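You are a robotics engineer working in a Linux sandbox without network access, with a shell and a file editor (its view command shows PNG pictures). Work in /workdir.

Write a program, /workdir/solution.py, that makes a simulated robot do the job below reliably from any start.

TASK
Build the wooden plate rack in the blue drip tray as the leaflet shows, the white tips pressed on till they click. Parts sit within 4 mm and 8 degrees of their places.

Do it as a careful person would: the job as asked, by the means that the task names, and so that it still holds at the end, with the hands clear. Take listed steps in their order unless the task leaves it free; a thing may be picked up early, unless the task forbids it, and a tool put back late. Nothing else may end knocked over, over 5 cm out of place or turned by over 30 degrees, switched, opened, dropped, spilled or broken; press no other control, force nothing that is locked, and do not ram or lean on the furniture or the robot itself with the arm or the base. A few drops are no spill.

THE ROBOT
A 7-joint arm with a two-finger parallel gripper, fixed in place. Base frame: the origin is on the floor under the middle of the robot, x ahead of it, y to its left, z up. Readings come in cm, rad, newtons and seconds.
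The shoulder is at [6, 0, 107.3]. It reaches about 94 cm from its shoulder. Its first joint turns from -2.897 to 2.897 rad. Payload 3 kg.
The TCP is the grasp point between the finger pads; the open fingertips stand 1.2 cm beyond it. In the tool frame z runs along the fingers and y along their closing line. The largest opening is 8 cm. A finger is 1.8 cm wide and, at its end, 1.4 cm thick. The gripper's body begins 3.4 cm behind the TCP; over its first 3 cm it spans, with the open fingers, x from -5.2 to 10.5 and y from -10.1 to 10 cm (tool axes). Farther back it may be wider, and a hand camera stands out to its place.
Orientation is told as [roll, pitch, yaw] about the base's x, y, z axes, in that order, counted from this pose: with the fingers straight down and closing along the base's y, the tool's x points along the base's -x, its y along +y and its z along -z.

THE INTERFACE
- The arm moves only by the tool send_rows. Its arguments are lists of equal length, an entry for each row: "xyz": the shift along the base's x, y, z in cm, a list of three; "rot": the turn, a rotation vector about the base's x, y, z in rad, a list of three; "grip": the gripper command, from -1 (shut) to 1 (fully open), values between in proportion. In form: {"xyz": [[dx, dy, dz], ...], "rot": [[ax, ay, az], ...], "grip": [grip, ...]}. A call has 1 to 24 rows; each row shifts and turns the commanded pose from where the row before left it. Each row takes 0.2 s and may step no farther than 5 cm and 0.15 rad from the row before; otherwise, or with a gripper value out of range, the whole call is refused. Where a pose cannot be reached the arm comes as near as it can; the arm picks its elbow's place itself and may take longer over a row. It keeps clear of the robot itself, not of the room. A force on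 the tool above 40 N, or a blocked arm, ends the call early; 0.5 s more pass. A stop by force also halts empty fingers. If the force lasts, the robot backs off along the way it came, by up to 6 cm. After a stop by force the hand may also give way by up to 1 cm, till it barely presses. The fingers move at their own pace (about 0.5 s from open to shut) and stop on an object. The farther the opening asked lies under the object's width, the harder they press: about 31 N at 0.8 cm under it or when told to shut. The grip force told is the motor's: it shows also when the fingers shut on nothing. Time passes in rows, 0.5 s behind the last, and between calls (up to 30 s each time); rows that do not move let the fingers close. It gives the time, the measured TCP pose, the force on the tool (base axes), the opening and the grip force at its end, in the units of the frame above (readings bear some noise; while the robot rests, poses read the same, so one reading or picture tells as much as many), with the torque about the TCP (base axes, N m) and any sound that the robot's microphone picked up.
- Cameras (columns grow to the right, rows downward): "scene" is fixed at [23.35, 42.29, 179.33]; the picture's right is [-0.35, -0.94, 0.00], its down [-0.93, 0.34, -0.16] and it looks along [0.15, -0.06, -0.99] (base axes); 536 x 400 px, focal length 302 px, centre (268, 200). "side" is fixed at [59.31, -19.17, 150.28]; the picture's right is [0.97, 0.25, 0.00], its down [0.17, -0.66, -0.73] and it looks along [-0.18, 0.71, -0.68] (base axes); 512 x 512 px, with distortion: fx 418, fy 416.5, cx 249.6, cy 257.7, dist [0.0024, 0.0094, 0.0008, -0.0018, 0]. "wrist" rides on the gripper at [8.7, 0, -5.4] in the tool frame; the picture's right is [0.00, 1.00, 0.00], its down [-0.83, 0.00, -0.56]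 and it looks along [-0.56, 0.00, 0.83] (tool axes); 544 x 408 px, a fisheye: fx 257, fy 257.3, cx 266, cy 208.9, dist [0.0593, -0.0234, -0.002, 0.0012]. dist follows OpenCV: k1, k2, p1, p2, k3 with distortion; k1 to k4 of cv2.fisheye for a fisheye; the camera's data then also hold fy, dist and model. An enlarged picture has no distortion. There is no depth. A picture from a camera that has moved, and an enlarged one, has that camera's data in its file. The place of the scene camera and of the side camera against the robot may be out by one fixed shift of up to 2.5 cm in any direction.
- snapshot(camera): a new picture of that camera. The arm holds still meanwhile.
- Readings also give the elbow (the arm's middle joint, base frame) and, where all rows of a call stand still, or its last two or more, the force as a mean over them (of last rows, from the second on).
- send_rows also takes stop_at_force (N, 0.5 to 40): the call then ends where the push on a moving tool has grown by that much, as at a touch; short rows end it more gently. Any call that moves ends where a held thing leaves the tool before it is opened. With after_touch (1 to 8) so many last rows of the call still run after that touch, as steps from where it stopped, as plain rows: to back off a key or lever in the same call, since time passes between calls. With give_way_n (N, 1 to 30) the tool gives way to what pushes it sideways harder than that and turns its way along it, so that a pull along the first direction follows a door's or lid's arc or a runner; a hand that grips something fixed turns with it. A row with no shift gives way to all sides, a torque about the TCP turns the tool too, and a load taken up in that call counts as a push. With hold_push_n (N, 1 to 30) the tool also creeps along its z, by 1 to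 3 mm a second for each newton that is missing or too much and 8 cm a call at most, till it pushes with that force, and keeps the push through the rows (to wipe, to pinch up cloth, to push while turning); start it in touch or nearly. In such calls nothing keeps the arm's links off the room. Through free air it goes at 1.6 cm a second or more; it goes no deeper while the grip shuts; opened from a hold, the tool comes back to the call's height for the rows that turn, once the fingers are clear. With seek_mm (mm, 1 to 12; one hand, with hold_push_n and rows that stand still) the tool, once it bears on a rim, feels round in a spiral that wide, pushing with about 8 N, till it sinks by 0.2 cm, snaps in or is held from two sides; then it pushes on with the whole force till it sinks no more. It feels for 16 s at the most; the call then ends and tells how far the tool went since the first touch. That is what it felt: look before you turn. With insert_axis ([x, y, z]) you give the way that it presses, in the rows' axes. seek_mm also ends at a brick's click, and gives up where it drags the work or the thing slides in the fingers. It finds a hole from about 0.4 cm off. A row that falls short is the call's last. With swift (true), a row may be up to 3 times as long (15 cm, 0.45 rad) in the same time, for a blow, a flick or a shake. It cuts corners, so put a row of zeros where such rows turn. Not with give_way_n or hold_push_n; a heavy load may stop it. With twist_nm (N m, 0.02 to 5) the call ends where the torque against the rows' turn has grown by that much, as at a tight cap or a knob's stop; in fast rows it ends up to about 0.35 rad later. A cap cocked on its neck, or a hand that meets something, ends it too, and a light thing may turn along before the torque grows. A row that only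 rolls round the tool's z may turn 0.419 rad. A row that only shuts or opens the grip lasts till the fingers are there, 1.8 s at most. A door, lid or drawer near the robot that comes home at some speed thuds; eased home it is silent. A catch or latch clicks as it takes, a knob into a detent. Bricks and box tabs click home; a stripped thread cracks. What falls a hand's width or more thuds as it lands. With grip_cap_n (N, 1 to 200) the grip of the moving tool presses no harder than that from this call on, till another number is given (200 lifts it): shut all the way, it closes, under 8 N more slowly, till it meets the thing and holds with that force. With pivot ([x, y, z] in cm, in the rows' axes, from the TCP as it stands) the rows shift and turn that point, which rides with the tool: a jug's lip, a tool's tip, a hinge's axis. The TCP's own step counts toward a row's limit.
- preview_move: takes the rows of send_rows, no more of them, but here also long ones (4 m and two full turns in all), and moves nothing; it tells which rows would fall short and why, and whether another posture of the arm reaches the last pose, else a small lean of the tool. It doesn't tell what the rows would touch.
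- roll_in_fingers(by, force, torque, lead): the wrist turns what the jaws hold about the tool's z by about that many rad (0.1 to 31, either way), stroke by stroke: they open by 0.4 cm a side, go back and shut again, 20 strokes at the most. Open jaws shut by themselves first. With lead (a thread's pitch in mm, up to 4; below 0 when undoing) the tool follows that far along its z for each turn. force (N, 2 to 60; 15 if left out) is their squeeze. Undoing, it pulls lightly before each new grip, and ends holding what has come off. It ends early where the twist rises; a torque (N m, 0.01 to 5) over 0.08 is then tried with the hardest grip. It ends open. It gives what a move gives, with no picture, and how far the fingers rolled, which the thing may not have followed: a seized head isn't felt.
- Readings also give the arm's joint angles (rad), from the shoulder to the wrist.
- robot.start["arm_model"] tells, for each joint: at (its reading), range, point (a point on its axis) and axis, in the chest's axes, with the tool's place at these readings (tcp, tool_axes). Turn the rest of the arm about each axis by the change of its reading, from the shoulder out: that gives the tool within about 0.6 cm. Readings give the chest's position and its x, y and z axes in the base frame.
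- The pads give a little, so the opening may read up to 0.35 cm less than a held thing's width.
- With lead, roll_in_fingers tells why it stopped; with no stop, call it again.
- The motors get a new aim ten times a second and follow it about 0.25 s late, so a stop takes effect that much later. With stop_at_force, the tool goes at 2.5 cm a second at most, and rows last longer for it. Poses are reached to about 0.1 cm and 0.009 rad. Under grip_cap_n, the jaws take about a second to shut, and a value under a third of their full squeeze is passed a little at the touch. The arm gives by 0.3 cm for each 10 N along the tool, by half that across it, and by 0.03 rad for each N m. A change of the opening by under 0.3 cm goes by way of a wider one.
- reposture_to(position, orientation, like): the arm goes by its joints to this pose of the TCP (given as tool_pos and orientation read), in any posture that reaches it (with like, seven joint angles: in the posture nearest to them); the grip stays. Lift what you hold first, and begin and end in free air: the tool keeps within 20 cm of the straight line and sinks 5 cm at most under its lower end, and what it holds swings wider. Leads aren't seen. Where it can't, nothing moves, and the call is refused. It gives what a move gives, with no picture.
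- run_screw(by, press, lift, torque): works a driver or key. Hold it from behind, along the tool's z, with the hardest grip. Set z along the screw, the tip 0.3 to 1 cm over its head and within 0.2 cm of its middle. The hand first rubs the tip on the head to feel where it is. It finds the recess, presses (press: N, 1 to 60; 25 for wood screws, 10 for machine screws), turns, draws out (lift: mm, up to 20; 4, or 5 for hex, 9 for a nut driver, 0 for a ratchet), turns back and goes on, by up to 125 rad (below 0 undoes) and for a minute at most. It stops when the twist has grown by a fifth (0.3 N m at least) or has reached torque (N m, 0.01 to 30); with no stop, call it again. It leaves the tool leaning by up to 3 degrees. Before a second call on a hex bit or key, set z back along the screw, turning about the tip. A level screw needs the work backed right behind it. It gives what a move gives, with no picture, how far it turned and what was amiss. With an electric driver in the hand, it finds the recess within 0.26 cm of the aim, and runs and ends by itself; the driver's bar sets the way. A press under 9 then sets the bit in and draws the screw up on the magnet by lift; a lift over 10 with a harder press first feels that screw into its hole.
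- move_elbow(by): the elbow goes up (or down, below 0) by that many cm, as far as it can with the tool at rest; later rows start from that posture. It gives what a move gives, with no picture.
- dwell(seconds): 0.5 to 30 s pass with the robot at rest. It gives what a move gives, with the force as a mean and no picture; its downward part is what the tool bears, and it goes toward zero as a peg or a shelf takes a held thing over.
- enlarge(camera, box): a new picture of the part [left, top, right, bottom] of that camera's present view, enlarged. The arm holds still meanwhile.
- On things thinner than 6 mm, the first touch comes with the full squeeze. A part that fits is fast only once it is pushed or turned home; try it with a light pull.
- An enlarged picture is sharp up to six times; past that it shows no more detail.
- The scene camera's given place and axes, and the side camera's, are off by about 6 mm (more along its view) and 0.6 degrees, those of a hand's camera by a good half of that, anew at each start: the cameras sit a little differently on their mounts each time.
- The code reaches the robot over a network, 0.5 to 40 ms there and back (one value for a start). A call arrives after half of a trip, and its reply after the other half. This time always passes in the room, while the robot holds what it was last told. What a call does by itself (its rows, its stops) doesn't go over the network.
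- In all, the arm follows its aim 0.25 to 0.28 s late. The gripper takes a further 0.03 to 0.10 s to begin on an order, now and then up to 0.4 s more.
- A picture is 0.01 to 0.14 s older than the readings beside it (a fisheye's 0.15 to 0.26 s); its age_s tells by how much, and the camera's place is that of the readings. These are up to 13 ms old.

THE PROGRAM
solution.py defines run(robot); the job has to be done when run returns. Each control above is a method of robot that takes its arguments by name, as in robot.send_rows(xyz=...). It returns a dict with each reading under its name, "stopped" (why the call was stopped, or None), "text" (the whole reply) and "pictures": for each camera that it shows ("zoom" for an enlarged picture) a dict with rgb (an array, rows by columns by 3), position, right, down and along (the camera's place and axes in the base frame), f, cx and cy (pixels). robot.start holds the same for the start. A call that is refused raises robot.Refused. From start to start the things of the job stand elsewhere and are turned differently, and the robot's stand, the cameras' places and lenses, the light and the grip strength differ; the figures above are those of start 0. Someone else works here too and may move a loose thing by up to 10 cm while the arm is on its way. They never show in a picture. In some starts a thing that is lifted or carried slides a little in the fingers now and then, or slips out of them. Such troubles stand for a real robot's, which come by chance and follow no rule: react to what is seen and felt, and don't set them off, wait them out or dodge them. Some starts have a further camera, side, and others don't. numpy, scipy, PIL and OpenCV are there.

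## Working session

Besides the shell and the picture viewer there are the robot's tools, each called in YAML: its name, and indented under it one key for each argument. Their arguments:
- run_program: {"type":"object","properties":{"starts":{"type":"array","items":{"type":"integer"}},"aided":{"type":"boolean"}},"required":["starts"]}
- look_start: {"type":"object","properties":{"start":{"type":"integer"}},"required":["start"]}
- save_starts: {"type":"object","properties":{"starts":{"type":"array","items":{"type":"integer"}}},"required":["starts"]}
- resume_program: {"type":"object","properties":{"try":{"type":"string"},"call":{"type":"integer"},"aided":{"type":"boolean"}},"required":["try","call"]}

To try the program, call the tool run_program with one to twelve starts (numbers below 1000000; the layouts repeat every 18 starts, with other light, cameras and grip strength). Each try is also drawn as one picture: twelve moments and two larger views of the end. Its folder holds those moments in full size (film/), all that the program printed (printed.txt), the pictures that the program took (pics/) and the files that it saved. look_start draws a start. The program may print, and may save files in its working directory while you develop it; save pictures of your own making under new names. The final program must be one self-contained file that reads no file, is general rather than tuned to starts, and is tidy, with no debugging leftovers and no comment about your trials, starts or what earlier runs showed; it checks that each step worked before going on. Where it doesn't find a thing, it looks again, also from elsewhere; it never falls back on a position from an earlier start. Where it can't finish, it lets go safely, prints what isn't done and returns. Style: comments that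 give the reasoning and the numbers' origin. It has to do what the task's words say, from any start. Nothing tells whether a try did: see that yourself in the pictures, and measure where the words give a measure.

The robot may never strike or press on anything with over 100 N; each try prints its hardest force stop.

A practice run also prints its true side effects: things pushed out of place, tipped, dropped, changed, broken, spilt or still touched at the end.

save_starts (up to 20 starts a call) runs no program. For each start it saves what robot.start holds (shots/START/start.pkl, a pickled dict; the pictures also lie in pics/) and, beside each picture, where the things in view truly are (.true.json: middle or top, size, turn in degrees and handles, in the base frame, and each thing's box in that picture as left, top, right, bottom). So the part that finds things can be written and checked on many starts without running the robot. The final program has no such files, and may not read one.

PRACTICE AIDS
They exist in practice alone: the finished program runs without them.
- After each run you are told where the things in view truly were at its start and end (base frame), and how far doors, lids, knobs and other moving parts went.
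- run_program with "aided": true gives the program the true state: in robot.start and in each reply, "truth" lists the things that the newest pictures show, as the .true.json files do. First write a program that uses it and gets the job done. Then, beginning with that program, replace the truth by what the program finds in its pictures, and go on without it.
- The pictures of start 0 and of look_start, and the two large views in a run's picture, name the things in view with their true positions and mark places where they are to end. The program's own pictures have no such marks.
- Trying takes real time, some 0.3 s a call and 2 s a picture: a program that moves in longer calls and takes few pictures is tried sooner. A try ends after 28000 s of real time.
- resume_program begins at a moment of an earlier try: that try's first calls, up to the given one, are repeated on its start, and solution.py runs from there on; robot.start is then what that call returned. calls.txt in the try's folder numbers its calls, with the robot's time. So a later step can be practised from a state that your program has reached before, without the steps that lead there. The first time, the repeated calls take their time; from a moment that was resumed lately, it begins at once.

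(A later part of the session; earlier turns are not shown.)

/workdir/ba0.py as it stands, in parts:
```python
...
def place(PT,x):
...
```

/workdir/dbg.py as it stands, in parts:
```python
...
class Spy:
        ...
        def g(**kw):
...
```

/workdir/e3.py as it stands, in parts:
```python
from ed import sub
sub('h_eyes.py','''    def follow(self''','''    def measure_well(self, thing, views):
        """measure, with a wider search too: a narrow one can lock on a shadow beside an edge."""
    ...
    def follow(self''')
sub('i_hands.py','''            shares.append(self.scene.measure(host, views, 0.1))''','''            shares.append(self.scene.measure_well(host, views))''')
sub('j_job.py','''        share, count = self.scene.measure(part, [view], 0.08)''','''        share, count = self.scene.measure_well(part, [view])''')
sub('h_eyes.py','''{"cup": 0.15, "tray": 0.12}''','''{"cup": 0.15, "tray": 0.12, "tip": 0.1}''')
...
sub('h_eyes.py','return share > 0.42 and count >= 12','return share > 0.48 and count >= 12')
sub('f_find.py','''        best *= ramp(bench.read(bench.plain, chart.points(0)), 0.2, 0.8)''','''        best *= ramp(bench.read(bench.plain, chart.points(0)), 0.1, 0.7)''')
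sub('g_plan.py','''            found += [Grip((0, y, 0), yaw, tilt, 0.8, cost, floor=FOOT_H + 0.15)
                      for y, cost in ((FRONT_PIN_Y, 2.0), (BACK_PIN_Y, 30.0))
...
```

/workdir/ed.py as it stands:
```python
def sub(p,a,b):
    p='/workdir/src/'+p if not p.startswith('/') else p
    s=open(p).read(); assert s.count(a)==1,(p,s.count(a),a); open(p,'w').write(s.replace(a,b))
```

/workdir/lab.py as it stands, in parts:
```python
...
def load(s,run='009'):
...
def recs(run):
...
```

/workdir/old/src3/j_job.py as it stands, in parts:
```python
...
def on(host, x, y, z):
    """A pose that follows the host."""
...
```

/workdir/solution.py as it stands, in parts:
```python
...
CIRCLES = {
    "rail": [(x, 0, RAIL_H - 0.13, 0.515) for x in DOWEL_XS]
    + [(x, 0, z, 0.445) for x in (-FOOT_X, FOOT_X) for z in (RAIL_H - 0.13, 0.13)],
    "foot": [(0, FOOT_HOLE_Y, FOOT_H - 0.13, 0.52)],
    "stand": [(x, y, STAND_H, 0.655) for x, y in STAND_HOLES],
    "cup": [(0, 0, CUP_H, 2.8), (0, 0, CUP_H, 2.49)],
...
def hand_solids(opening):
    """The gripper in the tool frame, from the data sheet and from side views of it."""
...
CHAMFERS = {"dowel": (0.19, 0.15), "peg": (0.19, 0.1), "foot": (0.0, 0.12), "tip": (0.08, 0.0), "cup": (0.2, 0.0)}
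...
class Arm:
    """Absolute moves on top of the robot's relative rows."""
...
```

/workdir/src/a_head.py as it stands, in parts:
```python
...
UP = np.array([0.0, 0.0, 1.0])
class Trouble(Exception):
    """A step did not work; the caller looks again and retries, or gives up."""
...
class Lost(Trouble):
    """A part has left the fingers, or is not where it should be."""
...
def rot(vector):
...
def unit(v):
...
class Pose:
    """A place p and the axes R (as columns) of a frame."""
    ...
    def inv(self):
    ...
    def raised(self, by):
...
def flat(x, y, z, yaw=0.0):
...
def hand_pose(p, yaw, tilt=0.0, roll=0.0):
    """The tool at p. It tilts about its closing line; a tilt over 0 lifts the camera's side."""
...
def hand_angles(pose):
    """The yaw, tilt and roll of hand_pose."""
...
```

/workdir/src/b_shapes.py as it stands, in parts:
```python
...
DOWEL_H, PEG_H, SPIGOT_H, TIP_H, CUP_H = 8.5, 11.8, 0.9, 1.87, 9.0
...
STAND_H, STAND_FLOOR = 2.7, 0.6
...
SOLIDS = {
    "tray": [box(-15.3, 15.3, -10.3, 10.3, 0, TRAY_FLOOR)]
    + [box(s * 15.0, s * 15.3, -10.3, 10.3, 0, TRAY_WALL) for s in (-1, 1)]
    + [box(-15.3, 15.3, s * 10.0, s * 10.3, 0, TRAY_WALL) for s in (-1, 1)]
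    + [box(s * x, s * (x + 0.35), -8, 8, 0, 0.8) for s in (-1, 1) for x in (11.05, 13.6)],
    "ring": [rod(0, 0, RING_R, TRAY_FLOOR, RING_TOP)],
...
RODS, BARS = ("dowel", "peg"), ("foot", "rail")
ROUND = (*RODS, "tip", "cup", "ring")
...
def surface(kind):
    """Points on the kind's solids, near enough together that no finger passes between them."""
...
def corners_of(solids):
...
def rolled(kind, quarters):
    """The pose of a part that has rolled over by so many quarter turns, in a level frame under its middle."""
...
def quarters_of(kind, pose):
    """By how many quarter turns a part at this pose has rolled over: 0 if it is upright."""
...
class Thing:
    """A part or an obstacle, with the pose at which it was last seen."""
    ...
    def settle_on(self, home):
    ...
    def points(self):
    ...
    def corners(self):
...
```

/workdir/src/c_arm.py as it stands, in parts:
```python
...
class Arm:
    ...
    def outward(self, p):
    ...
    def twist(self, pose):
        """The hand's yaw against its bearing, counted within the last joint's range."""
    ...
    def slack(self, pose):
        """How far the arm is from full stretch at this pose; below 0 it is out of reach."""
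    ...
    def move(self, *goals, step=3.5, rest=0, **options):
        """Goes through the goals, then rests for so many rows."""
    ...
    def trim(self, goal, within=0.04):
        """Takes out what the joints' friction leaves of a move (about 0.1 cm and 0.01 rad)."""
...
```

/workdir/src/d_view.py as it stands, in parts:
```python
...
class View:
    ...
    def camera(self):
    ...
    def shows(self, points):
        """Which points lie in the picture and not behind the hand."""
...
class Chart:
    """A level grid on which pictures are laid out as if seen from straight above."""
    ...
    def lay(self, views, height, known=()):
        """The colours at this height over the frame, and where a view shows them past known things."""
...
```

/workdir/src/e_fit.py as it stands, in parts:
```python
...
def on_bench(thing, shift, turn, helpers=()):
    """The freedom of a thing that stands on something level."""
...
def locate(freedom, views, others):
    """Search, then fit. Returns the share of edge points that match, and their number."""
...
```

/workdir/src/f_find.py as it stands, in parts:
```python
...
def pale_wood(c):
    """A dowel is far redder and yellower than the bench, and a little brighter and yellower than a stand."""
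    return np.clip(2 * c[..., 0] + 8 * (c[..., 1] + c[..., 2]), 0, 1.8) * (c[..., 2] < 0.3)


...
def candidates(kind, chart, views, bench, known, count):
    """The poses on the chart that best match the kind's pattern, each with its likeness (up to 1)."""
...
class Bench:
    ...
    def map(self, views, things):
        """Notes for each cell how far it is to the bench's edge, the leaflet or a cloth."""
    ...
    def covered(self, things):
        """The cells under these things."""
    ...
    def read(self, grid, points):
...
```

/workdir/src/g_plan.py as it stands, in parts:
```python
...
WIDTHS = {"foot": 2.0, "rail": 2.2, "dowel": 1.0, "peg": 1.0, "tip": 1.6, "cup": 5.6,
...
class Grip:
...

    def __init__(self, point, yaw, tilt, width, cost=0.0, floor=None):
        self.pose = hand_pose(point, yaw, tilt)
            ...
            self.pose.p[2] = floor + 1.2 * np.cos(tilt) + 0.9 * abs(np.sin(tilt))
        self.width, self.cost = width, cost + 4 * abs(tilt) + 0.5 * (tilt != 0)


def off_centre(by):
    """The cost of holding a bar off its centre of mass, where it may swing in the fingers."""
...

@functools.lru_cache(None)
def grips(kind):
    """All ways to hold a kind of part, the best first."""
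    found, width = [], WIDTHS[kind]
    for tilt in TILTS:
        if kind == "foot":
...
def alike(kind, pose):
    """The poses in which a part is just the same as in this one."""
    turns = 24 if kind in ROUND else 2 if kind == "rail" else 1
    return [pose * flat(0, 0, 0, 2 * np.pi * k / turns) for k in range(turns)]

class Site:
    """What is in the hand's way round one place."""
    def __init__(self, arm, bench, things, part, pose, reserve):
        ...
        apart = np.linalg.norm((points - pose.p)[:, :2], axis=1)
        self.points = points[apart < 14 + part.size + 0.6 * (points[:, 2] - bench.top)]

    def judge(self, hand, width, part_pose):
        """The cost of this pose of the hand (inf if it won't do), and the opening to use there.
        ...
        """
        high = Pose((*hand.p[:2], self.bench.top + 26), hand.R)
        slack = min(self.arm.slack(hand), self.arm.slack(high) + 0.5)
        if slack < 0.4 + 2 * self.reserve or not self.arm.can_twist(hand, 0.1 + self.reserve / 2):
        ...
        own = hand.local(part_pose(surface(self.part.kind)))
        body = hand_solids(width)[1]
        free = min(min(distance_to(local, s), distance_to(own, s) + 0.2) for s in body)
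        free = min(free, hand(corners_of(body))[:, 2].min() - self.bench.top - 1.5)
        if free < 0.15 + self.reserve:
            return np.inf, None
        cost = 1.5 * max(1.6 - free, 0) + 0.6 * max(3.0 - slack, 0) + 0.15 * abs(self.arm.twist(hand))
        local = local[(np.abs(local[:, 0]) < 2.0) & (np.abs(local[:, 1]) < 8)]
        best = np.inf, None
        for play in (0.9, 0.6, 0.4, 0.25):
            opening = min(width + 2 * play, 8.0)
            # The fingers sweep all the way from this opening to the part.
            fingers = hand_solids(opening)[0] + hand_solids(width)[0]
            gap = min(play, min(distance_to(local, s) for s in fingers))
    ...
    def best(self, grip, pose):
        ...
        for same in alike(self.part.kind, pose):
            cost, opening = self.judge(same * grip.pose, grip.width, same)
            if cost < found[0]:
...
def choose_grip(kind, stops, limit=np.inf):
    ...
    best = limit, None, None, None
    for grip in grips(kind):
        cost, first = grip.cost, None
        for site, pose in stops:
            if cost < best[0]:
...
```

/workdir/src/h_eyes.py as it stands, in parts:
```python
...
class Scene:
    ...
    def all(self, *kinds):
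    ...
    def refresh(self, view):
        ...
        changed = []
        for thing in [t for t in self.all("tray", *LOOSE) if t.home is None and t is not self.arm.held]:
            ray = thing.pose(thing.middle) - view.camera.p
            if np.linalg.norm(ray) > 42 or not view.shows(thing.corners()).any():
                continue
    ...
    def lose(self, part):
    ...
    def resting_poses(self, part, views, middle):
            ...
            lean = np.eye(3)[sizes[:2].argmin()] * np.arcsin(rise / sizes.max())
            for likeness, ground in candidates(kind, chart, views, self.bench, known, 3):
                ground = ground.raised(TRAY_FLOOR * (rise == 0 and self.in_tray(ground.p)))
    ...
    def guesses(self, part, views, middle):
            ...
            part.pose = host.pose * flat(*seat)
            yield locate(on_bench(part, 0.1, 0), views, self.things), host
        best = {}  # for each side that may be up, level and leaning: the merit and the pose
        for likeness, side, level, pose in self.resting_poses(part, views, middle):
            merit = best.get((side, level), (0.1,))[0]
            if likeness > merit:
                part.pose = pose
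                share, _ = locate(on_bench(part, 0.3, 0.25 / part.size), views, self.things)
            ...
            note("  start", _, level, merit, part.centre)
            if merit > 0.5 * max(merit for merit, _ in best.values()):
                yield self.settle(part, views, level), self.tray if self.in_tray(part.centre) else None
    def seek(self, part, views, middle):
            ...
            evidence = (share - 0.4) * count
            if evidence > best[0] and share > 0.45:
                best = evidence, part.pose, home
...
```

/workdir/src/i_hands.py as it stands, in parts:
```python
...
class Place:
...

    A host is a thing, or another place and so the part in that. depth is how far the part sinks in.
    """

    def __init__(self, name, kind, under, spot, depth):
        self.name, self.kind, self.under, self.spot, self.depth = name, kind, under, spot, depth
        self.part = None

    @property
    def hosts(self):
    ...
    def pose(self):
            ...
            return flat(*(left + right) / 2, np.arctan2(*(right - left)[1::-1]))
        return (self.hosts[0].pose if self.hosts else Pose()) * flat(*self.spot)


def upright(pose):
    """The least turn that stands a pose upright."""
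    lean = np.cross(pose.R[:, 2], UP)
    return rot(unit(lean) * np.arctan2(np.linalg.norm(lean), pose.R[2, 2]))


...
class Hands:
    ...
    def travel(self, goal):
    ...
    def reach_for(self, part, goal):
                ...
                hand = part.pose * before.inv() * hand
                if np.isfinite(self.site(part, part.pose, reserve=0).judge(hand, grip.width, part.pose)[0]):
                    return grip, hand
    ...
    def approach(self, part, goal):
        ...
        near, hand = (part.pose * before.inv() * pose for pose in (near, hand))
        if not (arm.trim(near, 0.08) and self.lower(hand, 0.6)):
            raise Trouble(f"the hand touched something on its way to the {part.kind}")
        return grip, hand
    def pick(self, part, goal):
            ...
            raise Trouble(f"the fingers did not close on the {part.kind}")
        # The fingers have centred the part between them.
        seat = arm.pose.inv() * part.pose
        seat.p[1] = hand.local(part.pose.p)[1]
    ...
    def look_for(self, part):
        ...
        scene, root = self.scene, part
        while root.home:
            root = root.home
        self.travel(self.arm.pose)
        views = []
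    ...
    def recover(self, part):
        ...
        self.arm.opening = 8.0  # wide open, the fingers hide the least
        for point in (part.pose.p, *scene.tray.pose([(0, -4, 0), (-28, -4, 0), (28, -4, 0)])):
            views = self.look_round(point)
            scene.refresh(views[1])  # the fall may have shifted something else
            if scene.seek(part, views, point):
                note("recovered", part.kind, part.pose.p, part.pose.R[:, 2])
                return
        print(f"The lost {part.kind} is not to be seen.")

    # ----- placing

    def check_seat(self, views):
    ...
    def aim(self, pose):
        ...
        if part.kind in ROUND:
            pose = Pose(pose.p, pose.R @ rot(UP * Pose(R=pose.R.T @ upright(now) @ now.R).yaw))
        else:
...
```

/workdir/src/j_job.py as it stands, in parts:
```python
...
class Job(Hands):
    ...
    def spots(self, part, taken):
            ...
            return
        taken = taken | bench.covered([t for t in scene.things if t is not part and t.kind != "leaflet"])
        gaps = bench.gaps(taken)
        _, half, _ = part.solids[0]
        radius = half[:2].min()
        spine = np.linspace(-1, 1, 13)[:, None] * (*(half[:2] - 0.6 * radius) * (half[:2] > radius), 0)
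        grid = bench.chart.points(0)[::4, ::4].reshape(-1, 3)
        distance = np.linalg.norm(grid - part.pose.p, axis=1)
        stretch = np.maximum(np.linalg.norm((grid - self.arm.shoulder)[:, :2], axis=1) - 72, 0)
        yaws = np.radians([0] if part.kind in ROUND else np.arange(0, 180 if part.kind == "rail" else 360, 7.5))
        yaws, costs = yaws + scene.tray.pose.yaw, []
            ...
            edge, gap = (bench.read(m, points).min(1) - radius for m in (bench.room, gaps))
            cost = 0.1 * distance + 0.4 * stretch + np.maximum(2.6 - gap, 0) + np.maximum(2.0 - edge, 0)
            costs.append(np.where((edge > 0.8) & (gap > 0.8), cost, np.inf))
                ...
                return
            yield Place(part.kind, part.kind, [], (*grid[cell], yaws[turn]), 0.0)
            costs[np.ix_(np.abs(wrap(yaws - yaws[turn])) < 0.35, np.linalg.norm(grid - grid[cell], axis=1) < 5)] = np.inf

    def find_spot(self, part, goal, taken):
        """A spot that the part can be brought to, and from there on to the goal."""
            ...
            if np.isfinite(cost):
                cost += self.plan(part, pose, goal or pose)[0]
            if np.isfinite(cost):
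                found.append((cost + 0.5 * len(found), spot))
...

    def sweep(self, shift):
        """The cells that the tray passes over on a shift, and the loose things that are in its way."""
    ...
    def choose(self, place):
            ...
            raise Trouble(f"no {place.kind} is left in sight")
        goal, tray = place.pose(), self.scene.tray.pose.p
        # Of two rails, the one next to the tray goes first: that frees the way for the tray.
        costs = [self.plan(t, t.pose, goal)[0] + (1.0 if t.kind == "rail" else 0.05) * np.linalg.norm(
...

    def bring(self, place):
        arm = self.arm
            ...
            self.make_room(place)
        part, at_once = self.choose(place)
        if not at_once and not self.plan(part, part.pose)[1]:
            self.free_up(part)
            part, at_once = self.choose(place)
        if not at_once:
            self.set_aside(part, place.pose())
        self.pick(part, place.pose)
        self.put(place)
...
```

View /tmp/m.png

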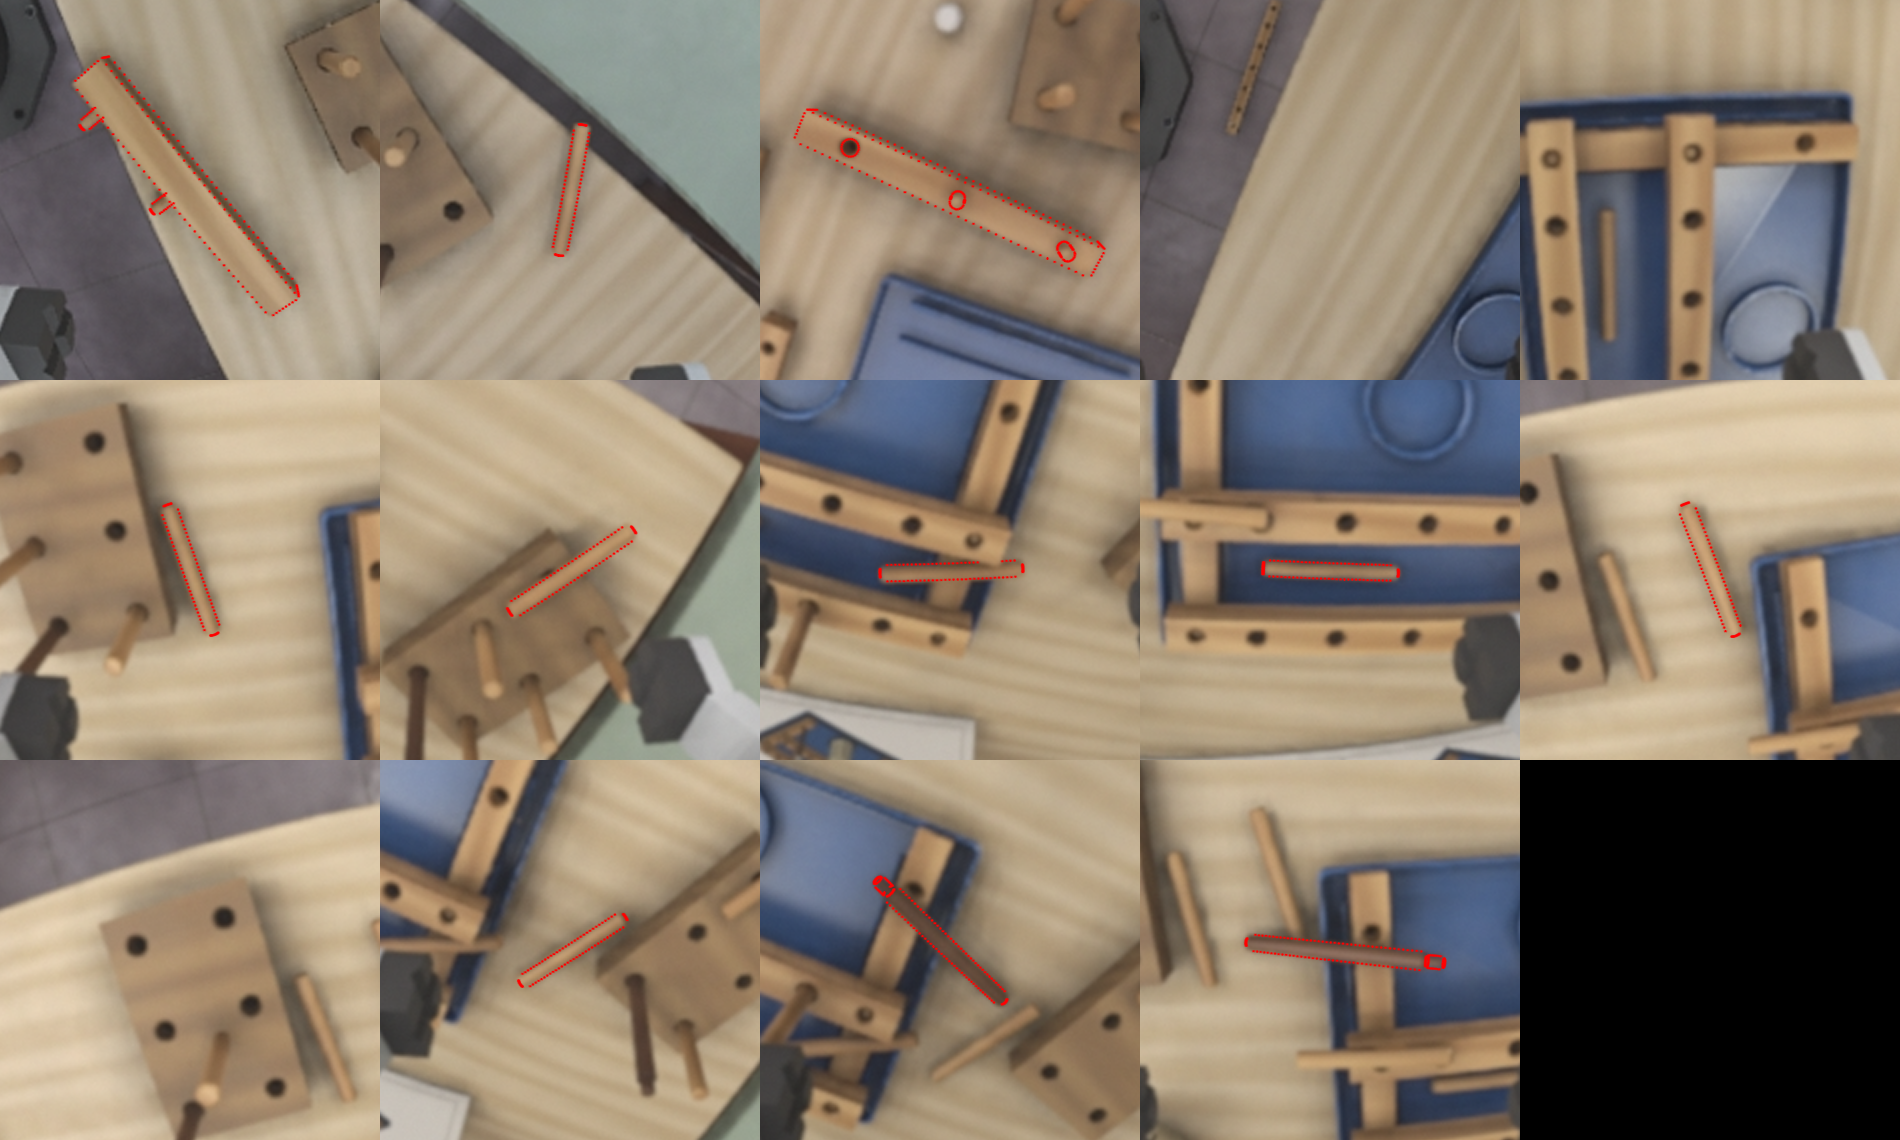

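```bash
cd /workdir; cat > e_.py <<'E'
from ed import sub
sub('f_find.py','np.clip(2 * c[..., 0] + 8','np.clip(2 * np.maximum(c[..., 0], -0.35) + 8')
sub('h_eyes.py','''            yield locate(on_bench(part, 0.1, 0), views, self.things), host
''','''            yield locate(on_bench(part, 0.1, 0), views, self.things), host
            if host.kind == "stand":  # it may also stand loose beside the hole
                part.pose = host.pose * flat(*seat[:2], STAND_H)
                locate(on_bench(part, 1.2, 0), views, self.things)
                yield locate(on_bench(part, 0.1, 0), views, self.things), host
''')
sub('h_eyes.py','merit > 0.5 * max(','merit > 0.7 * max(')
sub('h_eyes.py','''            if evidence > best[0] and share > 0.45:''','''            if evidence > best[0] and share > 0.45 and count >= 40:''')
sub('h_eyes.py','''if t.home is None and t is not self.arm.held]:
            ray = thing.pose(thing.middle) - view.camera.p
            if np.linalg.norm(ray) > 42 or not view.shows(thing.corners()).any():''','''if t.home is None and t is not self.arm.held]:
            ray = thing.pose(thing.middle) - view.camera.p
            if thing.quarters or np.linalg.norm(ray) > 42 or not view.shows(thing.corners()).any():''')
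# ---- grips
sub('g_plan.py','''@functools.lru_cache(None)
def grips(kind):
    """All ways to hold a kind of part, the best first."""
    found, width = [], WIDTHS[kind]
''','''def lying_grips(kind, quarters):
    """The ways to hold a part that has rolled over: from above and across it."""
    rest = rolled(kind, quarters)
    half = np.abs(rest.R @ SOLIDS[kind][0][1])
    along = half[:2].argmax()
    if kind in RODS:
        # A rod's weight is nothing to the pads, so its very end will do if no more of it is free.
        # The fingertips pass 0.36 under its axis.
        end, floor, tilts = half[along], 0.13, TILTS + (0.69,)
        offsets = [(0, 0)] + [(s * by, cost) for s in (-1, 1) for by, cost in ((end / 2, 0.3), (end - 1.2, 0.6), (end, 12))]
    else:
        floor, tilts = 0.35, TILTS
        offsets = [(by, off_centre(by)) for by in ((0, 2, -2, 4, -4) if kind == "rail" else (-1.8, 2.8, -3.6, 4.8))]
    found = [Grip(np.eye(3)[along] * by, along * np.pi / 2 + turn, tilt, 2 * half[1 - along], cost, floor)
             for by, cost in offsets for turn in (0, np.pi) for tilt in tilts]
    for grip in found:
        grip.pose = rest.inv() * grip.pose
    return found


@functools.lru_cache(None)
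def grips(kind, quarters):
    """All ways to hold a kind of part, the best first."""
    if quarters:
        return sorted(lying_grips(kind, quarters), key=lambda grip: grip.cost)
    found, width = [], WIDTHS[kind]
''')
sub('g_plan.py','''    turns = 24 if kind in ROUND''','''    if kind in RODS and quarters_of(kind, pose):  # the same side stays up; a dowel's ends are alike
        return [pose] + [pose * Pose(UP * DOWEL_H, rot((0, np.pi, 0)))] * (kind == "dowel")
    turns = 24 if kind in ROUND''')
sub('g_plan.py','''        self.points = points[apart < 14 + part.size + 0.6 * (points[:, 2] - bench.top)]''','''        self.points = points[apart < 14 + 1.5 * part.size + 0.8 * (points[:, 2] - bench.top)]''')
sub('g_plan.py','''        high = Pose((*hand.p[:2], self.bench.top + 26), hand.R)
''','''        if not is_fair(hand):
            return np.inf, None
        high = Pose((*hand.p[:2], self.bench.top + 26), hand.R)
''')
sub('g_plan.py','''        free = min(free, hand(corners_of(body))[:, 2].min() - self.bench.top - 1.5)
''','''        corners = hand(corners_of(body))
        margin = np.where(self.bench.read(self.bench.room, corners) > 0, 0.6, 1.5)  # for what else lies about
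        free = min(free, (corners[:, 2] - self.bench.top - margin).min())
''')
sub('g_plan.py','''class Site:''','''def is_fair(hand):
    """True if the hand tilts by 0.93 rad at most and its closing line is about level.

    Beyond that the wrist nears its joints' ends, and the forearm comes low.
    """
    return hand.R[2, 2] < -0.6 and abs(hand.R[2, 1]) < 0.35


class Site:''')
sub('g_plan.py','''    for grip in grips(kind):
        cost, first = grip.cost, None
        for site, pose in stops:''','''    for grip in grips(kind, quarters_of(kind, stops[0][1])):
        cost, first = grip.cost, None
        if not all(site.part.kind and is_fair(pose * grip.pose) for site, pose in stops[1:]):
            continue
        for site, pose in stops:''')
sub('g_plan.py','''        if not all(site.part.kind and is_fair(pose * grip.pose) for site, pose in stops[1:]):
            continue
''','')
# ---- hands
sub('i_hands.py','''    A host is a thing, or another place and so the part in that. depth is how far the part sinks in.
    """

    def __init__(self, name, kind, under, spot, depth):
        self.name, self.kind, self.under, self.spot, self.depth = name, kind, under, spot, depth
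        self.part = None
''','''    A host is a thing, or another place and so the part in that. depth is how far the part sinks in.
    """

    def __init__(self, name, kind, under, spot, depth=0.0, quarters=0):
        self.name, self.kind, self.under, self.spot, self.depth = name, kind, under, spot, depth
        self.rest = rolled(kind, quarters) if quarters else Pose()
        self.part = None
''')
sub('i_hands.py','''else Pose()) * flat(*self.spot)
''','''else Pose()) * flat(*self.spot) * self.rest
''')
sub('i_hands.py','''def upright(pose):
    """The least turn that stands a pose upright."""
    lean = np.cross(pose.R[:, 2], UP)
    return rot(unit(lean) * np.arctan2(np.linalg.norm(lean), pose.R[2, 2]))
''','''def least_turn(a, b):
    """The least turn that takes the direction a to b."""
    axis = np.cross(a, b)
    return rot(unit(axis) * np.arctan2(np.linalg.norm(axis), a @ b))
''')
sub('i_hands.py','''            pose = Pose(pose.p, pose.R @ rot(UP * Pose(R=pose.R.T @ upright(now) @ now.R).yaw))''','''            pose = Pose(pose.p, least_turn(now.R[:, 2], pose.R[:, 2]) @ now.R)''')
sub('i_hands.py','''        if not (arm.trim(near, 0.08) and self.lower(hand, 0.6)):
''','''        # Round a lying rod, the fingertips may just touch the bench.
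        if not (arm.trim(near, 0.08) and (self.lower(hand, 0.6) or arm.pose.p[2] < hand.p[2] + 0.15)):
''')
sub('i_hands.py','''        # The fingers have centred the part between them.
''','''        part.pose = min(alike(part.kind, part.pose), key=lambda pose: np.abs((pose * grip.pose).R - hand.R).sum())
        # The fingers have centred the part between them.
''')
sub('i_hands.py','''        while root.home:
            root = root.home
''','''        if part.quarters:
            raise Lost(part, "is not where it lay")
        while root.home:
            root = root.home
''')
sub('i_hands.py','''        for point in (part.pose.p, *scene.tray.pose([(0, -4, 0), (-28, -4, 0), (28, -4, 0)])):
            views = self.look_round(point)
            scene.refresh(views[1])  # the fall may have shifted something else
            if scene.seek(part, views, point):
                note("recovered", part.kind, part.pose.p, part.pose.R[:, 2])
                return
''','''        for point in (part.centre, *scene.tray.pose([(0, -4, 0), (-28, -4, 0), (28, -4, 0)])):
            views = self.look_round(point)
            scene.refresh(views[1])  # the fall may have shifted something else
            if scene.seek(part, views, point) and scene.seek(part, self.look_round(part.centre, part), part.centre):
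                note("recovered", part.kind, part.quarters, part.centre, part.pose.R[2])
                scene.lost.remove(part)
                scene.things.append(part)
                return
        part.settle_on(None)
''')
sub('i_hands.py','''    # ----- placing
''','''    def stroke(self, poses):
        """Presses the shut fingertips on a part with some 5 N at the first pose, and goes through the others."""
        arm, start = self.arm, poses[0]
        arm.opening = 0.0
        self.travel(start)
        if not (self.lower(start.raised(0.6)) and arm.trim(start.raised(0.6))):
            raise Trouble("the hand touched something over a fallen part")
        self.feel_down(start.raised(-0.5), 2.5, 9)
        sink = arm.pose.p[2] - start.p[2] - 5 * GIVE
        note("stroke", sink)
        arm.move(start.raised(sink), rest=1)
        arm.move(*[pose.raised(sink) for pose in poses[1:]], step=0.4, stop_at_force=20)

    # ----- placing
''')
# ---- job
sub('j_job.py','''            return
        taken = taken | bench.covered([t for t in scene.things if t is not part and t.kind != "leaflet"])
        gaps = bench.gaps(taken)
        _, half, _ = part.solids[0]
        radius = half[:2].min()
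        spine = np.linspace(-1, 1, 13)[:, None] * (*(half[:2] - 0.6 * radius) * (half[:2] > radius), 0)
''','''            if not part.quarters:
                return
        taken = taken | bench.covered([t for t in scene.things if t is not part and t.kind != "leaflet"])
        gaps = bench.gaps(taken)
        half = np.abs(rolled(part.kind, part.quarters).R @ part.solids[0][1])
        radius = half[:2].min()
        spine = np.linspace(-1, 1, 13)[:, None] * (*(half[:2] - 0.6 * radius) * (half[:2] > radius), 0)
        radius += 1.0 * bool(part.quarters)  # for a foot's pins, and to roll in
''')
sub('j_job.py','''(*grid[cell], yaws[turn]), 0.0)''','''(*grid[cell], yaws[turn]), quarters=part.quarters)''')
sub('j_job.py','''                cost += self.plan(part, pose, goal or pose)[0]
''','''                cost += self.onward(part, pose, goal)
''')
sub('j_job.py','''    def find_spot(self''','''    def onward(self, part, pose, goal):
        """The cost of going on from a spot: to the goal, or first to standing the part up."""
        if not quarters_of(part.kind, pose):
            return self.plan(part, pose, goal or pose)[0]
        if part.kind in BARS:
            return self.plan_roll(part, pose)[0]
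        # A rod is stood up by taking it with the hand tilted one way and tilting that the other way.
        site = self.site(part, pose)
        return 15 + min(site.best(grip, pose)[0] for grip in grips(part.kind, 1) if is_fair(grip.pose))

    def find_spot(self''')
sub('j_job.py','''    def sweep(self, shift):''','''    def plan_roll(self, part, pose):
        """The cheapest (cost, poses of the hand) to tip a bar that lies at this pose a quarter turn toward upright.

        The tilted fingertips press on its leading top edge and follow that edge's arc. Part way
        round, the bar's lower edge skids back, and it lies on its next face about 1.3 cm further on.
        """
        bench, (middle, half, _) = self.scene.bench, part.solids[0]
        axis, best, lean = pose.R[:, half.argmax()], (np.inf, None), 0.25
        height = 2 * np.abs(pose.R[2]) @ half
        if abs(axis[2]) > 0.04 or abs(pose(middle)[2] - height / 2 - bench.top) > 0.25:
            return best
        gaps = bench.gaps(bench.covered([t for t in self.scene.things if t is not part and t.kind != "leaflet"]))
        site, body = self.site(part, pose), pose(surface(part.kind)[surface(part.kind)[:, 2] <= 2 * half[2]])
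        for way in (unit(np.cross(axis, UP)), unit(np.cross(UP, axis))):
            landing = body + 1.6 * way
            if way @ pose.R[:, 2] > 0.5 or bench.read(gaps, landing).min() == 0 or bench.read(bench.room, landing).min() < 0.6:
                continue
            for by, side in itertools.product((-2.6, 3.6) if part.kind == "foot" else (0, -4, 4), (1, -1)):
                pivot = pose(middle) + by * axis + way * (np.abs(way @ pose.R) @ half) - UP * height / 2
                R = hand_pose(pivot, np.arctan2(*(side * way)[1::-1]), side * lean).R
                onward = np.cross(UP, way)  # the bar turns about this
                # At first the edge touches the tips' flat 0.35 from its rear; then that rear touches the bar's top.
                hands = [Pose(pivot + rot(onward * a) @ UP * height - rot(onward * max(a, lean)) @ way * 0.35
                              + rot(onward * lean) @ (0.9 * way + 1.2 * UP), R) for a in np.linspace(0, 1.05, 22)]
                cost = 0.2 * abs(by) + max(site.judge(hand, 0.0, pose)[0] for hand in hands[::10])
                if cost < best[0]:
                    best = cost, hands
        return best

    def sweep(self, shift):''')
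sub('j_job.py','''        goal, tray = place.pose(), self.scene.tray.pose.p
''','''        # What has fallen goes first if it can be taken, since it may lie in the way.
        free = [t for t in free if t.quarters and self.plan(t, t.pose)[1]] or free
        goal, tray = place.pose(), self.scene.tray.pose.p
''')
sub('j_job.py','''        part, at_once = self.choose(place)
        if not at_once and not self.plan(part, part.pose)[1]:
            self.free_up(part)
            part, at_once = self.choose(place)
        if not at_once:
            self.set_aside(part, place.pose())
''','''        for _ in range(8):
            part, at_once = self.choose(place)
            if at_once:
                break
            self.prepare(part, place)
''')
sub('j_job.py','''    def bring(self, place):''','''    def prepare(self, part, place):
        """One step toward a state in which a single grip takes the part to the place."""
        hands = part.kind in BARS and part.quarters and self.plan_roll(part, part.pose)[1]
        if hands:
            self.stroke(hands)
            self.scene.lose(part)
            self.recover(part)
        elif self.plan(part, part.pose)[1]:
            self.set_aside(part, place.pose())
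        else:
            self.free_up(part)

    def bring(self, place):''')
E
python3 e_.py; cat > t20.py <<'E'
from lab import *
import lab,t19
from t19 import mk
def note(*a): print('   ',*[np.round(x,2) if not isinstance(x,(str,bool)) else x for x in a]) if a[0] in('spot',) else 0
lab.note=note
class Rb:
    class Refused(Exception): pass
def job_for(run,n,kind):
    s=int(run.split('start')[1]); rb=Rb(); rb.start=pickle.load(open(f'shots/{s%18}/start.pkl','rb')); job=Job(rb)
    R=recs(run); sc0,V=mk(R,n); sc=job.scene; sc.things=sc0.things; sc.tray=sc0.tray; sc.ring=sc.things[1]; sc.bench=sc0.bench; keys=sorted(R)
    sc.bench.chart.frame.p[2]=sc.bench.top
    sc.bench.map([R[k][0] for k in keys[:6]],R[keys[12]][1])
    c=V[0].camera; mid=c.p-c.R[:,2]*(c.p[2]-sc.bench.top)/c.R[2,2]
    part=Thing(kind,Pose()); ok=sc.seek(part,V,mid); sc.things.append(part)
    job.places=lay_out(sc.tray)
    for p in job.places:
        for t in sc.all(p.kind):
            if all(h is not None for h in p.hosts) and np.linalg.norm(t.pose.p-p.pose().p)<1.5: p.part=t
    return job,part,ok
if __name__=='__main__':
  for run,n,kind in [('019_start52',60,'foot'),('019_start61',131,'dowel')]+[('017_start8',n,'dowel') for n in (141,159,177,252,272,291)]:
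    job,part,ok=job_for(run,n,kind); place=[p for p in job.places if p.kind==kind and not p.part][0]
    t0=time.time(); a=job.plan(part,part.pose); b=job.plan(part,part.pose,place.pose())
    f=lambda r:(round(r[0],1),np.round(hand_angles(r[2]),2),np.round(r[1].pose.p,1),r[3]) if r[1] else None
    print(run,n,ok,part.quarters,part.centre,place.name,'\n  take',f(a),'\n  once',f(b),round(time.time()-t0,1))
    if kind in BARS: print('  roll',job.plan_roll(part,part.pose)[0])
    if a[1] and not b[1]:
        t0=time.time()
        try:
            s=job.find_spot(part,place.pose(),None); print('  spot',s.hosts and 'hole',s.pose().p,round(time.time()-t0,1))
            part.pose=s.pose(); print('  then',f(job.plan(part,part.pose,place.pose())))
        except Trouble as e: print(e)
E
OMP_NUM_THREADS=1 python3 t20.py 2>&1 | cut -c1-150
```

```text
019_start52 60 True 3 [58.757 16.91  75.01 ] right foot 
  take (np.float64(16.1), array([-0.49,  0.  ,  0.  ]), array([0.6, 2.8, 1.2]), np.float64(4.2)) 
  once None 0.3
  roll inf
    spot foot [19.33 17.49 19.9  18.76]
  spot [] [62.713 14.813 75.01 ] 2.3
  then None
019_start61 131 True 1 [72.896 47.176 74.477] dowel 1 of the back rail 
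  take None 
  once None 0.0
017_start8 141 False 0 [0.   0.   4.25] dowel 1 of the back rail 
  take None 
  once None 0.0
017_start8 159 True 1 [59.459 36.454 74.493] dowel 1 of the back rail 
  take (np.float64(15.4), array([0.94, 0.12, 0.  ]), array([0. , 0.9, 8.5]), np.float64(2.7800000000000002)) 
  once None 0.8
    spot dowel [32.15 32.87 33.09]
  spot [] [75.84  17.786 74.493] 16.4
  then None
017_start8 177 True 1 [20.77  72.186 77.193] dowel 1 of the back rail 
  take (np.float64(2.4), array([-2.83,  0.25,  0.  ]), array([0. , 1. , 7.3]), np.float64(2.7800000000000002)) 
  once (np.float64(3.9), array([-2.83,  0.69,  0.  ]), array([0. , 1.1, 6.4]), np.float64(2.7800000000000002)) 0.9
017_start8 252 True 1 [59.183 36.626 74.493] dowel 1 of the back rail 
  take (np.float64(14.6), array([ 0.94,  0.12, -0.  ]), array([0. , 0.9, 8.5]), np.float64(2.7800000000000002)) 
  once None 0.8
    spot dowel [31.35 31.83 33.   32.79]
  spot [] [75.837 17.789 74.493] 9.6
  then None
017_start8 272 True 1 [53.902 38.906 74.493] dowel 1 of the back rail 
  take (np.float64(0.4), array([ 1.01, -0.  ,  0.  ]), array([0. , 0.8, 6.4]), np.float64(2.7800000000000002)) 
  once None 0.7
    spot dowel [17.38 17.28 18.42 18.27]
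  spot [] [29.789 67.915 74.493] 8.5
  then (np.float64(5.8), array([-2.35,  0.75,  0.  ]), array([0. , 1.1, 4.2]), np.float64(2.7800000000000002))
017_start8 291 True 1 [20.956 72.052 77.193] dowel 1 of the back rail 
  take (np.float64(0.7), array([0.31, 0.  , 0.  ]), array([0. , 0.8, 2.1]), np.float64(2.7800000000000002)) 
  once (np.float64(3.9), array([-2.83,  0.69,  0.  ]), array([0. , 1.1, 6.4]), np.float64(2.7800000000000002)) 0.9
```

```bash
cd /workdir; cat > e_.py <<'E'
from ed import sub
sub('j_job.py','''        site = self.site(part, pose)
        return 15 + min(site.best(grip, pose)[0] for grip in grips(part.kind, 1) if is_fair(grip.pose))''','''        site = self.site(part, pose)
        steep = [grip for grip in grips(part.kind, 1) if is_fair(grip.pose) and grip.pose.p[2] > 0.7 * DOWEL_H]
        return 15 + min(grip.cost + site.best(grip, pose)[0] for grip in steep)''')
E
python3 e_.py; cat > t21.py <<'E'
from t20 import *
job,part,ok=job_for('019_start61',131,'dowel'); arm=job.arm
print(part.pose.R[:,2],arm.outward(part.centre),arm.radius(part.centre))
print(sorted([(round(arm.slack(p*g.pose),1),np.round(hand_angles(p*g.pose),2).tolist(),round(arm.twist(p*g.pose),1)) for g in grips('dowel',1) for p in [part.pose]])[-8:])
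R=recs('017_start8'); sc,V=mk(R,141)
ch=Chart(flat(54.87,58.45,sc.bench.top+.4),10,10,.1); im,seen=ch.lay(V,.5,[t for t in sc.things if t.kind not in('tray','ring','stand')]); c=im-sc.bench.colour
print(c[100,100],seen[100,100],pale_wood(c)[100,100]); print(candidates('dowel',Chart(flat(54.87,58.45,sc.bench.top),10,10,.2),V,sc.bench,sc.things,1)[0][0])
E
python3 t21.py
```

```text
[ 0.513 -0.858  0.   ] [ 0.817  0.576 -0.   ] 81.86593879308883
[(np.float64(-1.8), [2.11, -0.25, 0.0], np.float64(1.5)), (np.float64(-1.8), [2.11, -0.25, 0.0], np.float64(1.5)), (np.float64(-1.8), [2.11, -0.25, 0.0], np.float64(1.5)), (np.float64(-1.8), [2.11, -0.12, 0.0], np.float64(1.5)), (np.float64(-1.8), [2.11, -0.12, 0.0], np.float64(1.5)), (np.float64(-1.8), [2.11, -0.12, 0.0], np.float64(1.5)), (np.float64(-1.8), [2.11, 0.0, 0.0], np.float64(1.5)), (np.float64(-1.8), [2.11, 0.0, 0.0], np.float64(1.5))]
[-0.108  0.082  0.047] True 0.8119433
0.38382646
```

```bash
cd /workdir; cat > e_.py <<'E'
from ed import sub
sub('h_eyes.py','known, 3):','known, 3 if kind in BARS else 6):')
sub('g_plan.py','''        self.width, self.cost = width, cost + 4 * abs(tilt) + 0.5 * (tilt != 0)
''','''        self.width, self.cost = width, cost + 4 * abs(tilt) + 0.5 * (tilt != 0)
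        self.span = span or width  # what the open fingers have to straddle
''')
sub('g_plan.py','cost=0.0, floor=None):','cost=0.0, floor=None, span=None):')
sub('g_plan.py','''    for grip in found:
        grip.pose = rest''','''    if kind in RODS:
        # The closing fingers square a rod up, so one that lies across the reach can be taken askew.
        found += [Grip((0, 0, 0), np.pi / 2 + turn + skew, tilt, 1.0, 8 + 8 * abs(skew), floor,
                       span=1.0 / np.cos(skew) + 2.1 * abs(np.tan(skew)))
                  for skew in (-0.9, -0.45, 0.45, 0.9) for turn in (0, np.pi) for tilt in TILTS if abs(tilt) < 0.4]
    for grip in found:
        grip.pose = rest''')
sub('g_plan.py','def judge(self, hand, width, part_pose):','def judge(self, hand, grip, part_pose):')
sub('g_plan.py','body = hand_solids(width)[1]','body = hand_solids(0)[1]')
sub('g_plan.py','opening = min(width + 2 * play, 8.0)','opening = min(grip.span + 2 * play, 8.0)')
sub('g_plan.py','+ hand_solids(width)[0]','+ hand_solids(grip.width)[0]')
sub('g_plan.py','self.judge(same * grip.pose, grip.width, same)','self.judge(same * grip.pose, grip, same)')
sub('g_plan.py','''def off_centre(by):''','''SHUT = Grip((0, 0, 0), 0, 0, 0.0)  # for pressing with the fingertips


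def off_centre(by):''')
sub('i_hands.py','.judge(hand, grip.width, part.pose)','.judge(hand, grip, part.pose)')
sub('j_job.py','site.judge(hand, 0.0, pose)','site.judge(hand, SHUT, pose)')
sub('i_hands.py','''        # The fingers have centred the part between them.
''','''        if grip.span > grip.width:  # the fingers have squared it up
            square = np.cross(hand.R[:, 1], part.pose.R[:, 1])
            turn = least_turn(part.pose.R[:, 2], unit(square * (square @ part.pose.R[:, 2])))
            part.pose = Pose(part.centre, turn) * Pose(-part.centre) * part.pose
        # The fingers have centred the part between them.
''')
E
python3 e_.py
cat > slip.py <<'E'

# practice harness: lets parts slip out on purpose during the lift
SLIP={'foot':.6,'rail':.6,'dowel':.35,'peg':.3}
_pick=Hands.pick; _send=Arm.send; _st={'arm':False,'n':0,'rng':None}
def pick(self,part,goal):
    _pick(self,part,goal)
    if _st['rng'] is None: _st['rng']=np.random.default_rng(int(self.robot.start['pictures']['wrist']['rgb'].sum()%100000))
    if not hasattr(part,'drops'):
        part.drops=1; _st['arm']=_st['rng'].random()<SLIP.get(part.kind,0)
def send(self,rows,**o):
    if _st['arm'] and self.held and len(rows)>=6:
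        _st['arm']=False; k=int(_st['rng'].integers(2,5)); rows=(rows+[(np.zeros(3),np.zeros(3))]*3)[:k+4]
        g=[-1.0]*k+[(self.width+.7)/4-1]*2+[-1.0]*2
        self.read(self.robot.send_rows(xyz=[[float(v) for v in r[0]] for r in rows],rot=[[float(v) for v in r[1]] for r in rows],grip=g))
        note('DROP',self.held.kind,k,self.width); return _send(self,[(np.zeros(3),np.zeros(3))])
    return _send(self,rows,**o)
Hands.pick=pick; Arm.send=send
_att=Job.attempt
def attempt(self,step,*a):
    try: return _att(self,step,*a)
    except GivenUp:
        if not(a and a[0].kind in('dowel',)): raise
        note('GIVENUP',a[0].name); self.let_go()
        self.scene.lost.clear(); a[0].part=Thing(a[0].kind,a[0].pose())
        for t in self.scene.all('dowel'):
            if t.quarters: t.kind='stray'
Job.attempt=attempt
for D in (SOLIDS,CIRCLES,CHAMFERS): D['stray']=D['dowel']
E
OMP_NUM_THREADS=1 python3 t20.py 2>&1 | cut -c1-150;  cat src/*.py dbg.py slip.py > solution.py; python3 names.py solution.py
```

```text
019_start52 60 True 3 [58.757 16.91  75.01 ] right foot 
  take (np.float64(16.1), array([-0.49,  0.  ,  0.  ]), array([0.6, 2.8, 1.2]), np.float64(4.2)) 
  once None 0.3
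  roll inf
    spot foot [19.33 17.49 19.9  18.76]
  spot [] [62.713 14.813 75.01 ] 2.4
  then None
019_start61 131 True 1 [72.896 47.176 74.477] dowel 1 of the back rail 
  take (np.float64(19.3), array([ 1.21, -0.25,  0.  ]), array([0. , 1. , 4.2]), np.float64(6.055058067321762)) 
  once None 0.1
    spot dowel [40.13 40.17]
  spot [] [56.431 17.023 74.477] 3.1
  then (np.float64(5.4), array([-0.08,  0.69, -0.  ]), array([0. , 1.1, 4.2]), np.float64(2.7800000000000002))
017_start8 141 True 1 [54.836 58.446 74.893] dowel 1 of the back rail 
  take None 
  once None 3.4
017_start8 159 True 1 [59.459 36.454 74.493] dowel 1 of the back rail 
  take (np.float64(15.4), array([0.94, 0.12, 0.  ]), array([0. , 0.9, 8.5]), np.float64(2.7800000000000002)) 
  once None 1.2
    spot dowel [36.77]
  spot [] [29.792 67.912 74.493] 24.1
  then (np.float64(5.8), array([-2.35,  0.75,  0.  ]), array([0. , 1.1, 4.2]), np.float64(2.7800000000000002))
017_start8 177 True 1 [20.77  72.186 77.193] dowel 1 of the back rail 
  take (np.float64(2.4), array([-2.83,  0.25,  0.  ]), array([0. , 1. , 7.3]), np.float64(2.7800000000000002)) 
  once (np.float64(3.9), array([-2.83,  0.69,  0.  ]), array([0. , 1.1, 6.4]), np.float64(2.7800000000000002)) 0.9
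017_start8 252 True 1 [59.183 36.626 74.493] dowel 1 of the back rail 
  take (np.float64(14.6), array([ 0.94,  0.12, -0.  ]), array([0. , 0.9, 8.5]), np.float64(2.7800000000000002)) 
  once None 1.2
    spot dowel [35.98 36.42]
  spot [] [29.789 67.915 74.493] 27.5
  then (np.float64(5.8), array([-2.35,  0.75,  0.  ]), array([0. , 1.1, 4.2]), np.float64(2.7800000000000002))
017_start8 272 True 1 [53.902 38.906 74.493] dowel 1 of the back rail 
  take (np.float64(0.4), array([ 1.01, -0.  ,  0.  ]), array([0. , 0.8, 6.4]), np.float64(2.7800000000000002)) 
  once None 1.0
    spot dowel [21.43 21.84]
  spot [] [29.789 67.915 74.493] 33.9
  then (np.float64(5.8), array([-2.35,  0.75,  0.  ]), array([0. , 1.1, 4.2]), np.float64(2.7800000000000002))
017_start8 291 True 1 [20.956 72.052 77.193] dowel 1 of the back rail 
  take (np.float64(0.7), array([0.31, 0.  , 0.  ]), array([0. , 0.8, 2.1]), np.float64(2.7800000000000002)) 
  once (np.float64(3.9), array([-2.83,  0.69,  0.  ]), array([0. , 1.1, 6.4]), np.float64(2.7800000000000002)) 0.9
undefined set()
unused set() set()
```

```bash
cd /workdir; cat > e_.py <<'E'
from ed import sub
sub('g_plan.py','''[(0, 0)] + [(s * by, cost) for s in (-1, 1) for by, cost in ((end / 2, 0.3), (end - 1.2, 0.6), (end, 12))]''','''[(0, 1)] + [(s * by, cost) for s in (-1, 1) for by, cost in ((end - 1.2, 0), (end / 2, 1), (end, 12))]''')
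sub('j_job.py','''        stretch = np.maximum(np.linalg.norm((grid - self.arm.shoulder)[:, :2], axis=1) - 72, 0)
''','''        room, reach = (7.0, 64) if part.kind in RODS else (2.6, 72)  # a lying rod needs a low, tilted hand
        stretch = np.maximum(np.linalg.norm((grid - self.arm.shoulder)[:, :2], axis=1) - reach, 0)
''')
sub('j_job.py','np.maximum(2.6 - gap, 0) + np.maximum(2.0 - edge, 0)','np.maximum(room - gap, 0) + np.maximum(2.0 - edge, 0)')
E
python3 e_.py; OMP_NUM_THREADS=1 python3 t20.py 2>&1 | cut -c1-150 | grep -A1 "spot";  cat src/*.py dbg.py slip.py > solution.py; python3 names.py solution.py
```

```text
    spot foot [19.33 17.49 19.9  18.76]
  spot [] [62.713 14.813 75.01 ] 2.2
  then None
--
    spot dowel [38.94 40.05 40.52]
  spot [] [ 59.407 -32.384  74.477] 3.1
  then (np.float64(4.3), array([-0.08,  0.69, -0.  ]), array([0. , 1.1, 7.3]), np.float64(2.7800000000000002))
--
    spot dowel [37.02]
  spot [] [31.204 69.329 74.493] 23.8
  then (np.float64(6.0), array([-2.35,  0.69, -0.  ]), array([0. , 1.1, 6.4]), np.float64(2.7800000000000002))
--
    spot dowel [35.98 48.38]
  spot [] [31.201 69.331 74.493] 27.3
  then (np.float64(6.0), array([-2.35,  0.69,  0.  ]), array([0. , 1.1, 6.4]), np.float64(2.7800000000000002))
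--
    spot dowel [21.13 34.5 ]
  spot [] [31.201 69.331 74.493] 33.4
  then (np.float64(6.0), array([-2.35,  0.69,  0.  ]), array([0. , 1.1, 6.4]), np.float64(2.7800000000000002))
undefined set()
unused set() set()
```

```bash
cd /workdir; cat > e_.py <<'E'
from ed import sub
sub('g_plan.py','''        margin = np.where(self.bench.read(self.bench.room, corners) > 0, 0.6, 1.5)  # for what else lies about
        free = min(free, (corners[:, 2] - self.bench.top - margin).min())
''','''        free = min(free, corners[:, 2].min() - self.bench.top - 0.6)
''')
sub('g_plan.py','''        local = local[(np.abs''','''        low = corners[corners[:, 2] < self.bench.top + 3]
        cost += 3 * (self.bench.read(self.bench.room, low) == 0).any()  # a cloth may lie there
        local = local[(np.abs''')
E
python3 e_.py; OMP_NUM_THREADS=1 python3 t20.py 2>&1 | cut -c1-150 | grep -A1 "spot";  cat src/*.py dbg.py slip.py > solution.py; python3 names.py solution.py
```

```text
    spot foot [19.33 17.49 19.9  18.76]
  spot [] [62.713 14.813 75.01 ] 2.2
  then None
--
    spot dowel [43.51 42.56 43.06 45.6 ]
  spot [] [57.166 25.993 74.477] 0.5
  then (np.float64(6.4), array([-0.08,  0.69, -0.  ]), array([0. , 1.1, 4.2]), np.float64(2.7800000000000002))
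--
    spot dowel [51.62 38.86 38.02]
  spot [] [31.204 69.329 74.493] 22.9
  then (np.float64(6.0), array([-2.35,  0.69, -0.  ]), array([0. , 1.1, 6.4]), np.float64(2.7800000000000002))
--
    spot dowel [49.77 37.83 36.98 49.38]
  spot [] [31.201 69.331 74.493] 13.0
  then (np.float64(6.0), array([-2.35,  0.69,  0.  ]), array([0. , 1.1, 6.4]), np.float64(2.7800000000000002))
--
    spot dowel [22.78 23.23 22.13 35.5 ]
  spot [] [31.201 69.331 74.493] 12.8
  then (np.float64(6.0), array([-2.35,  0.69,  0.  ]), array([0. , 1.1, 6.4]), np.float64(2.7800000000000002))
undefined set()
unused set() set()
```

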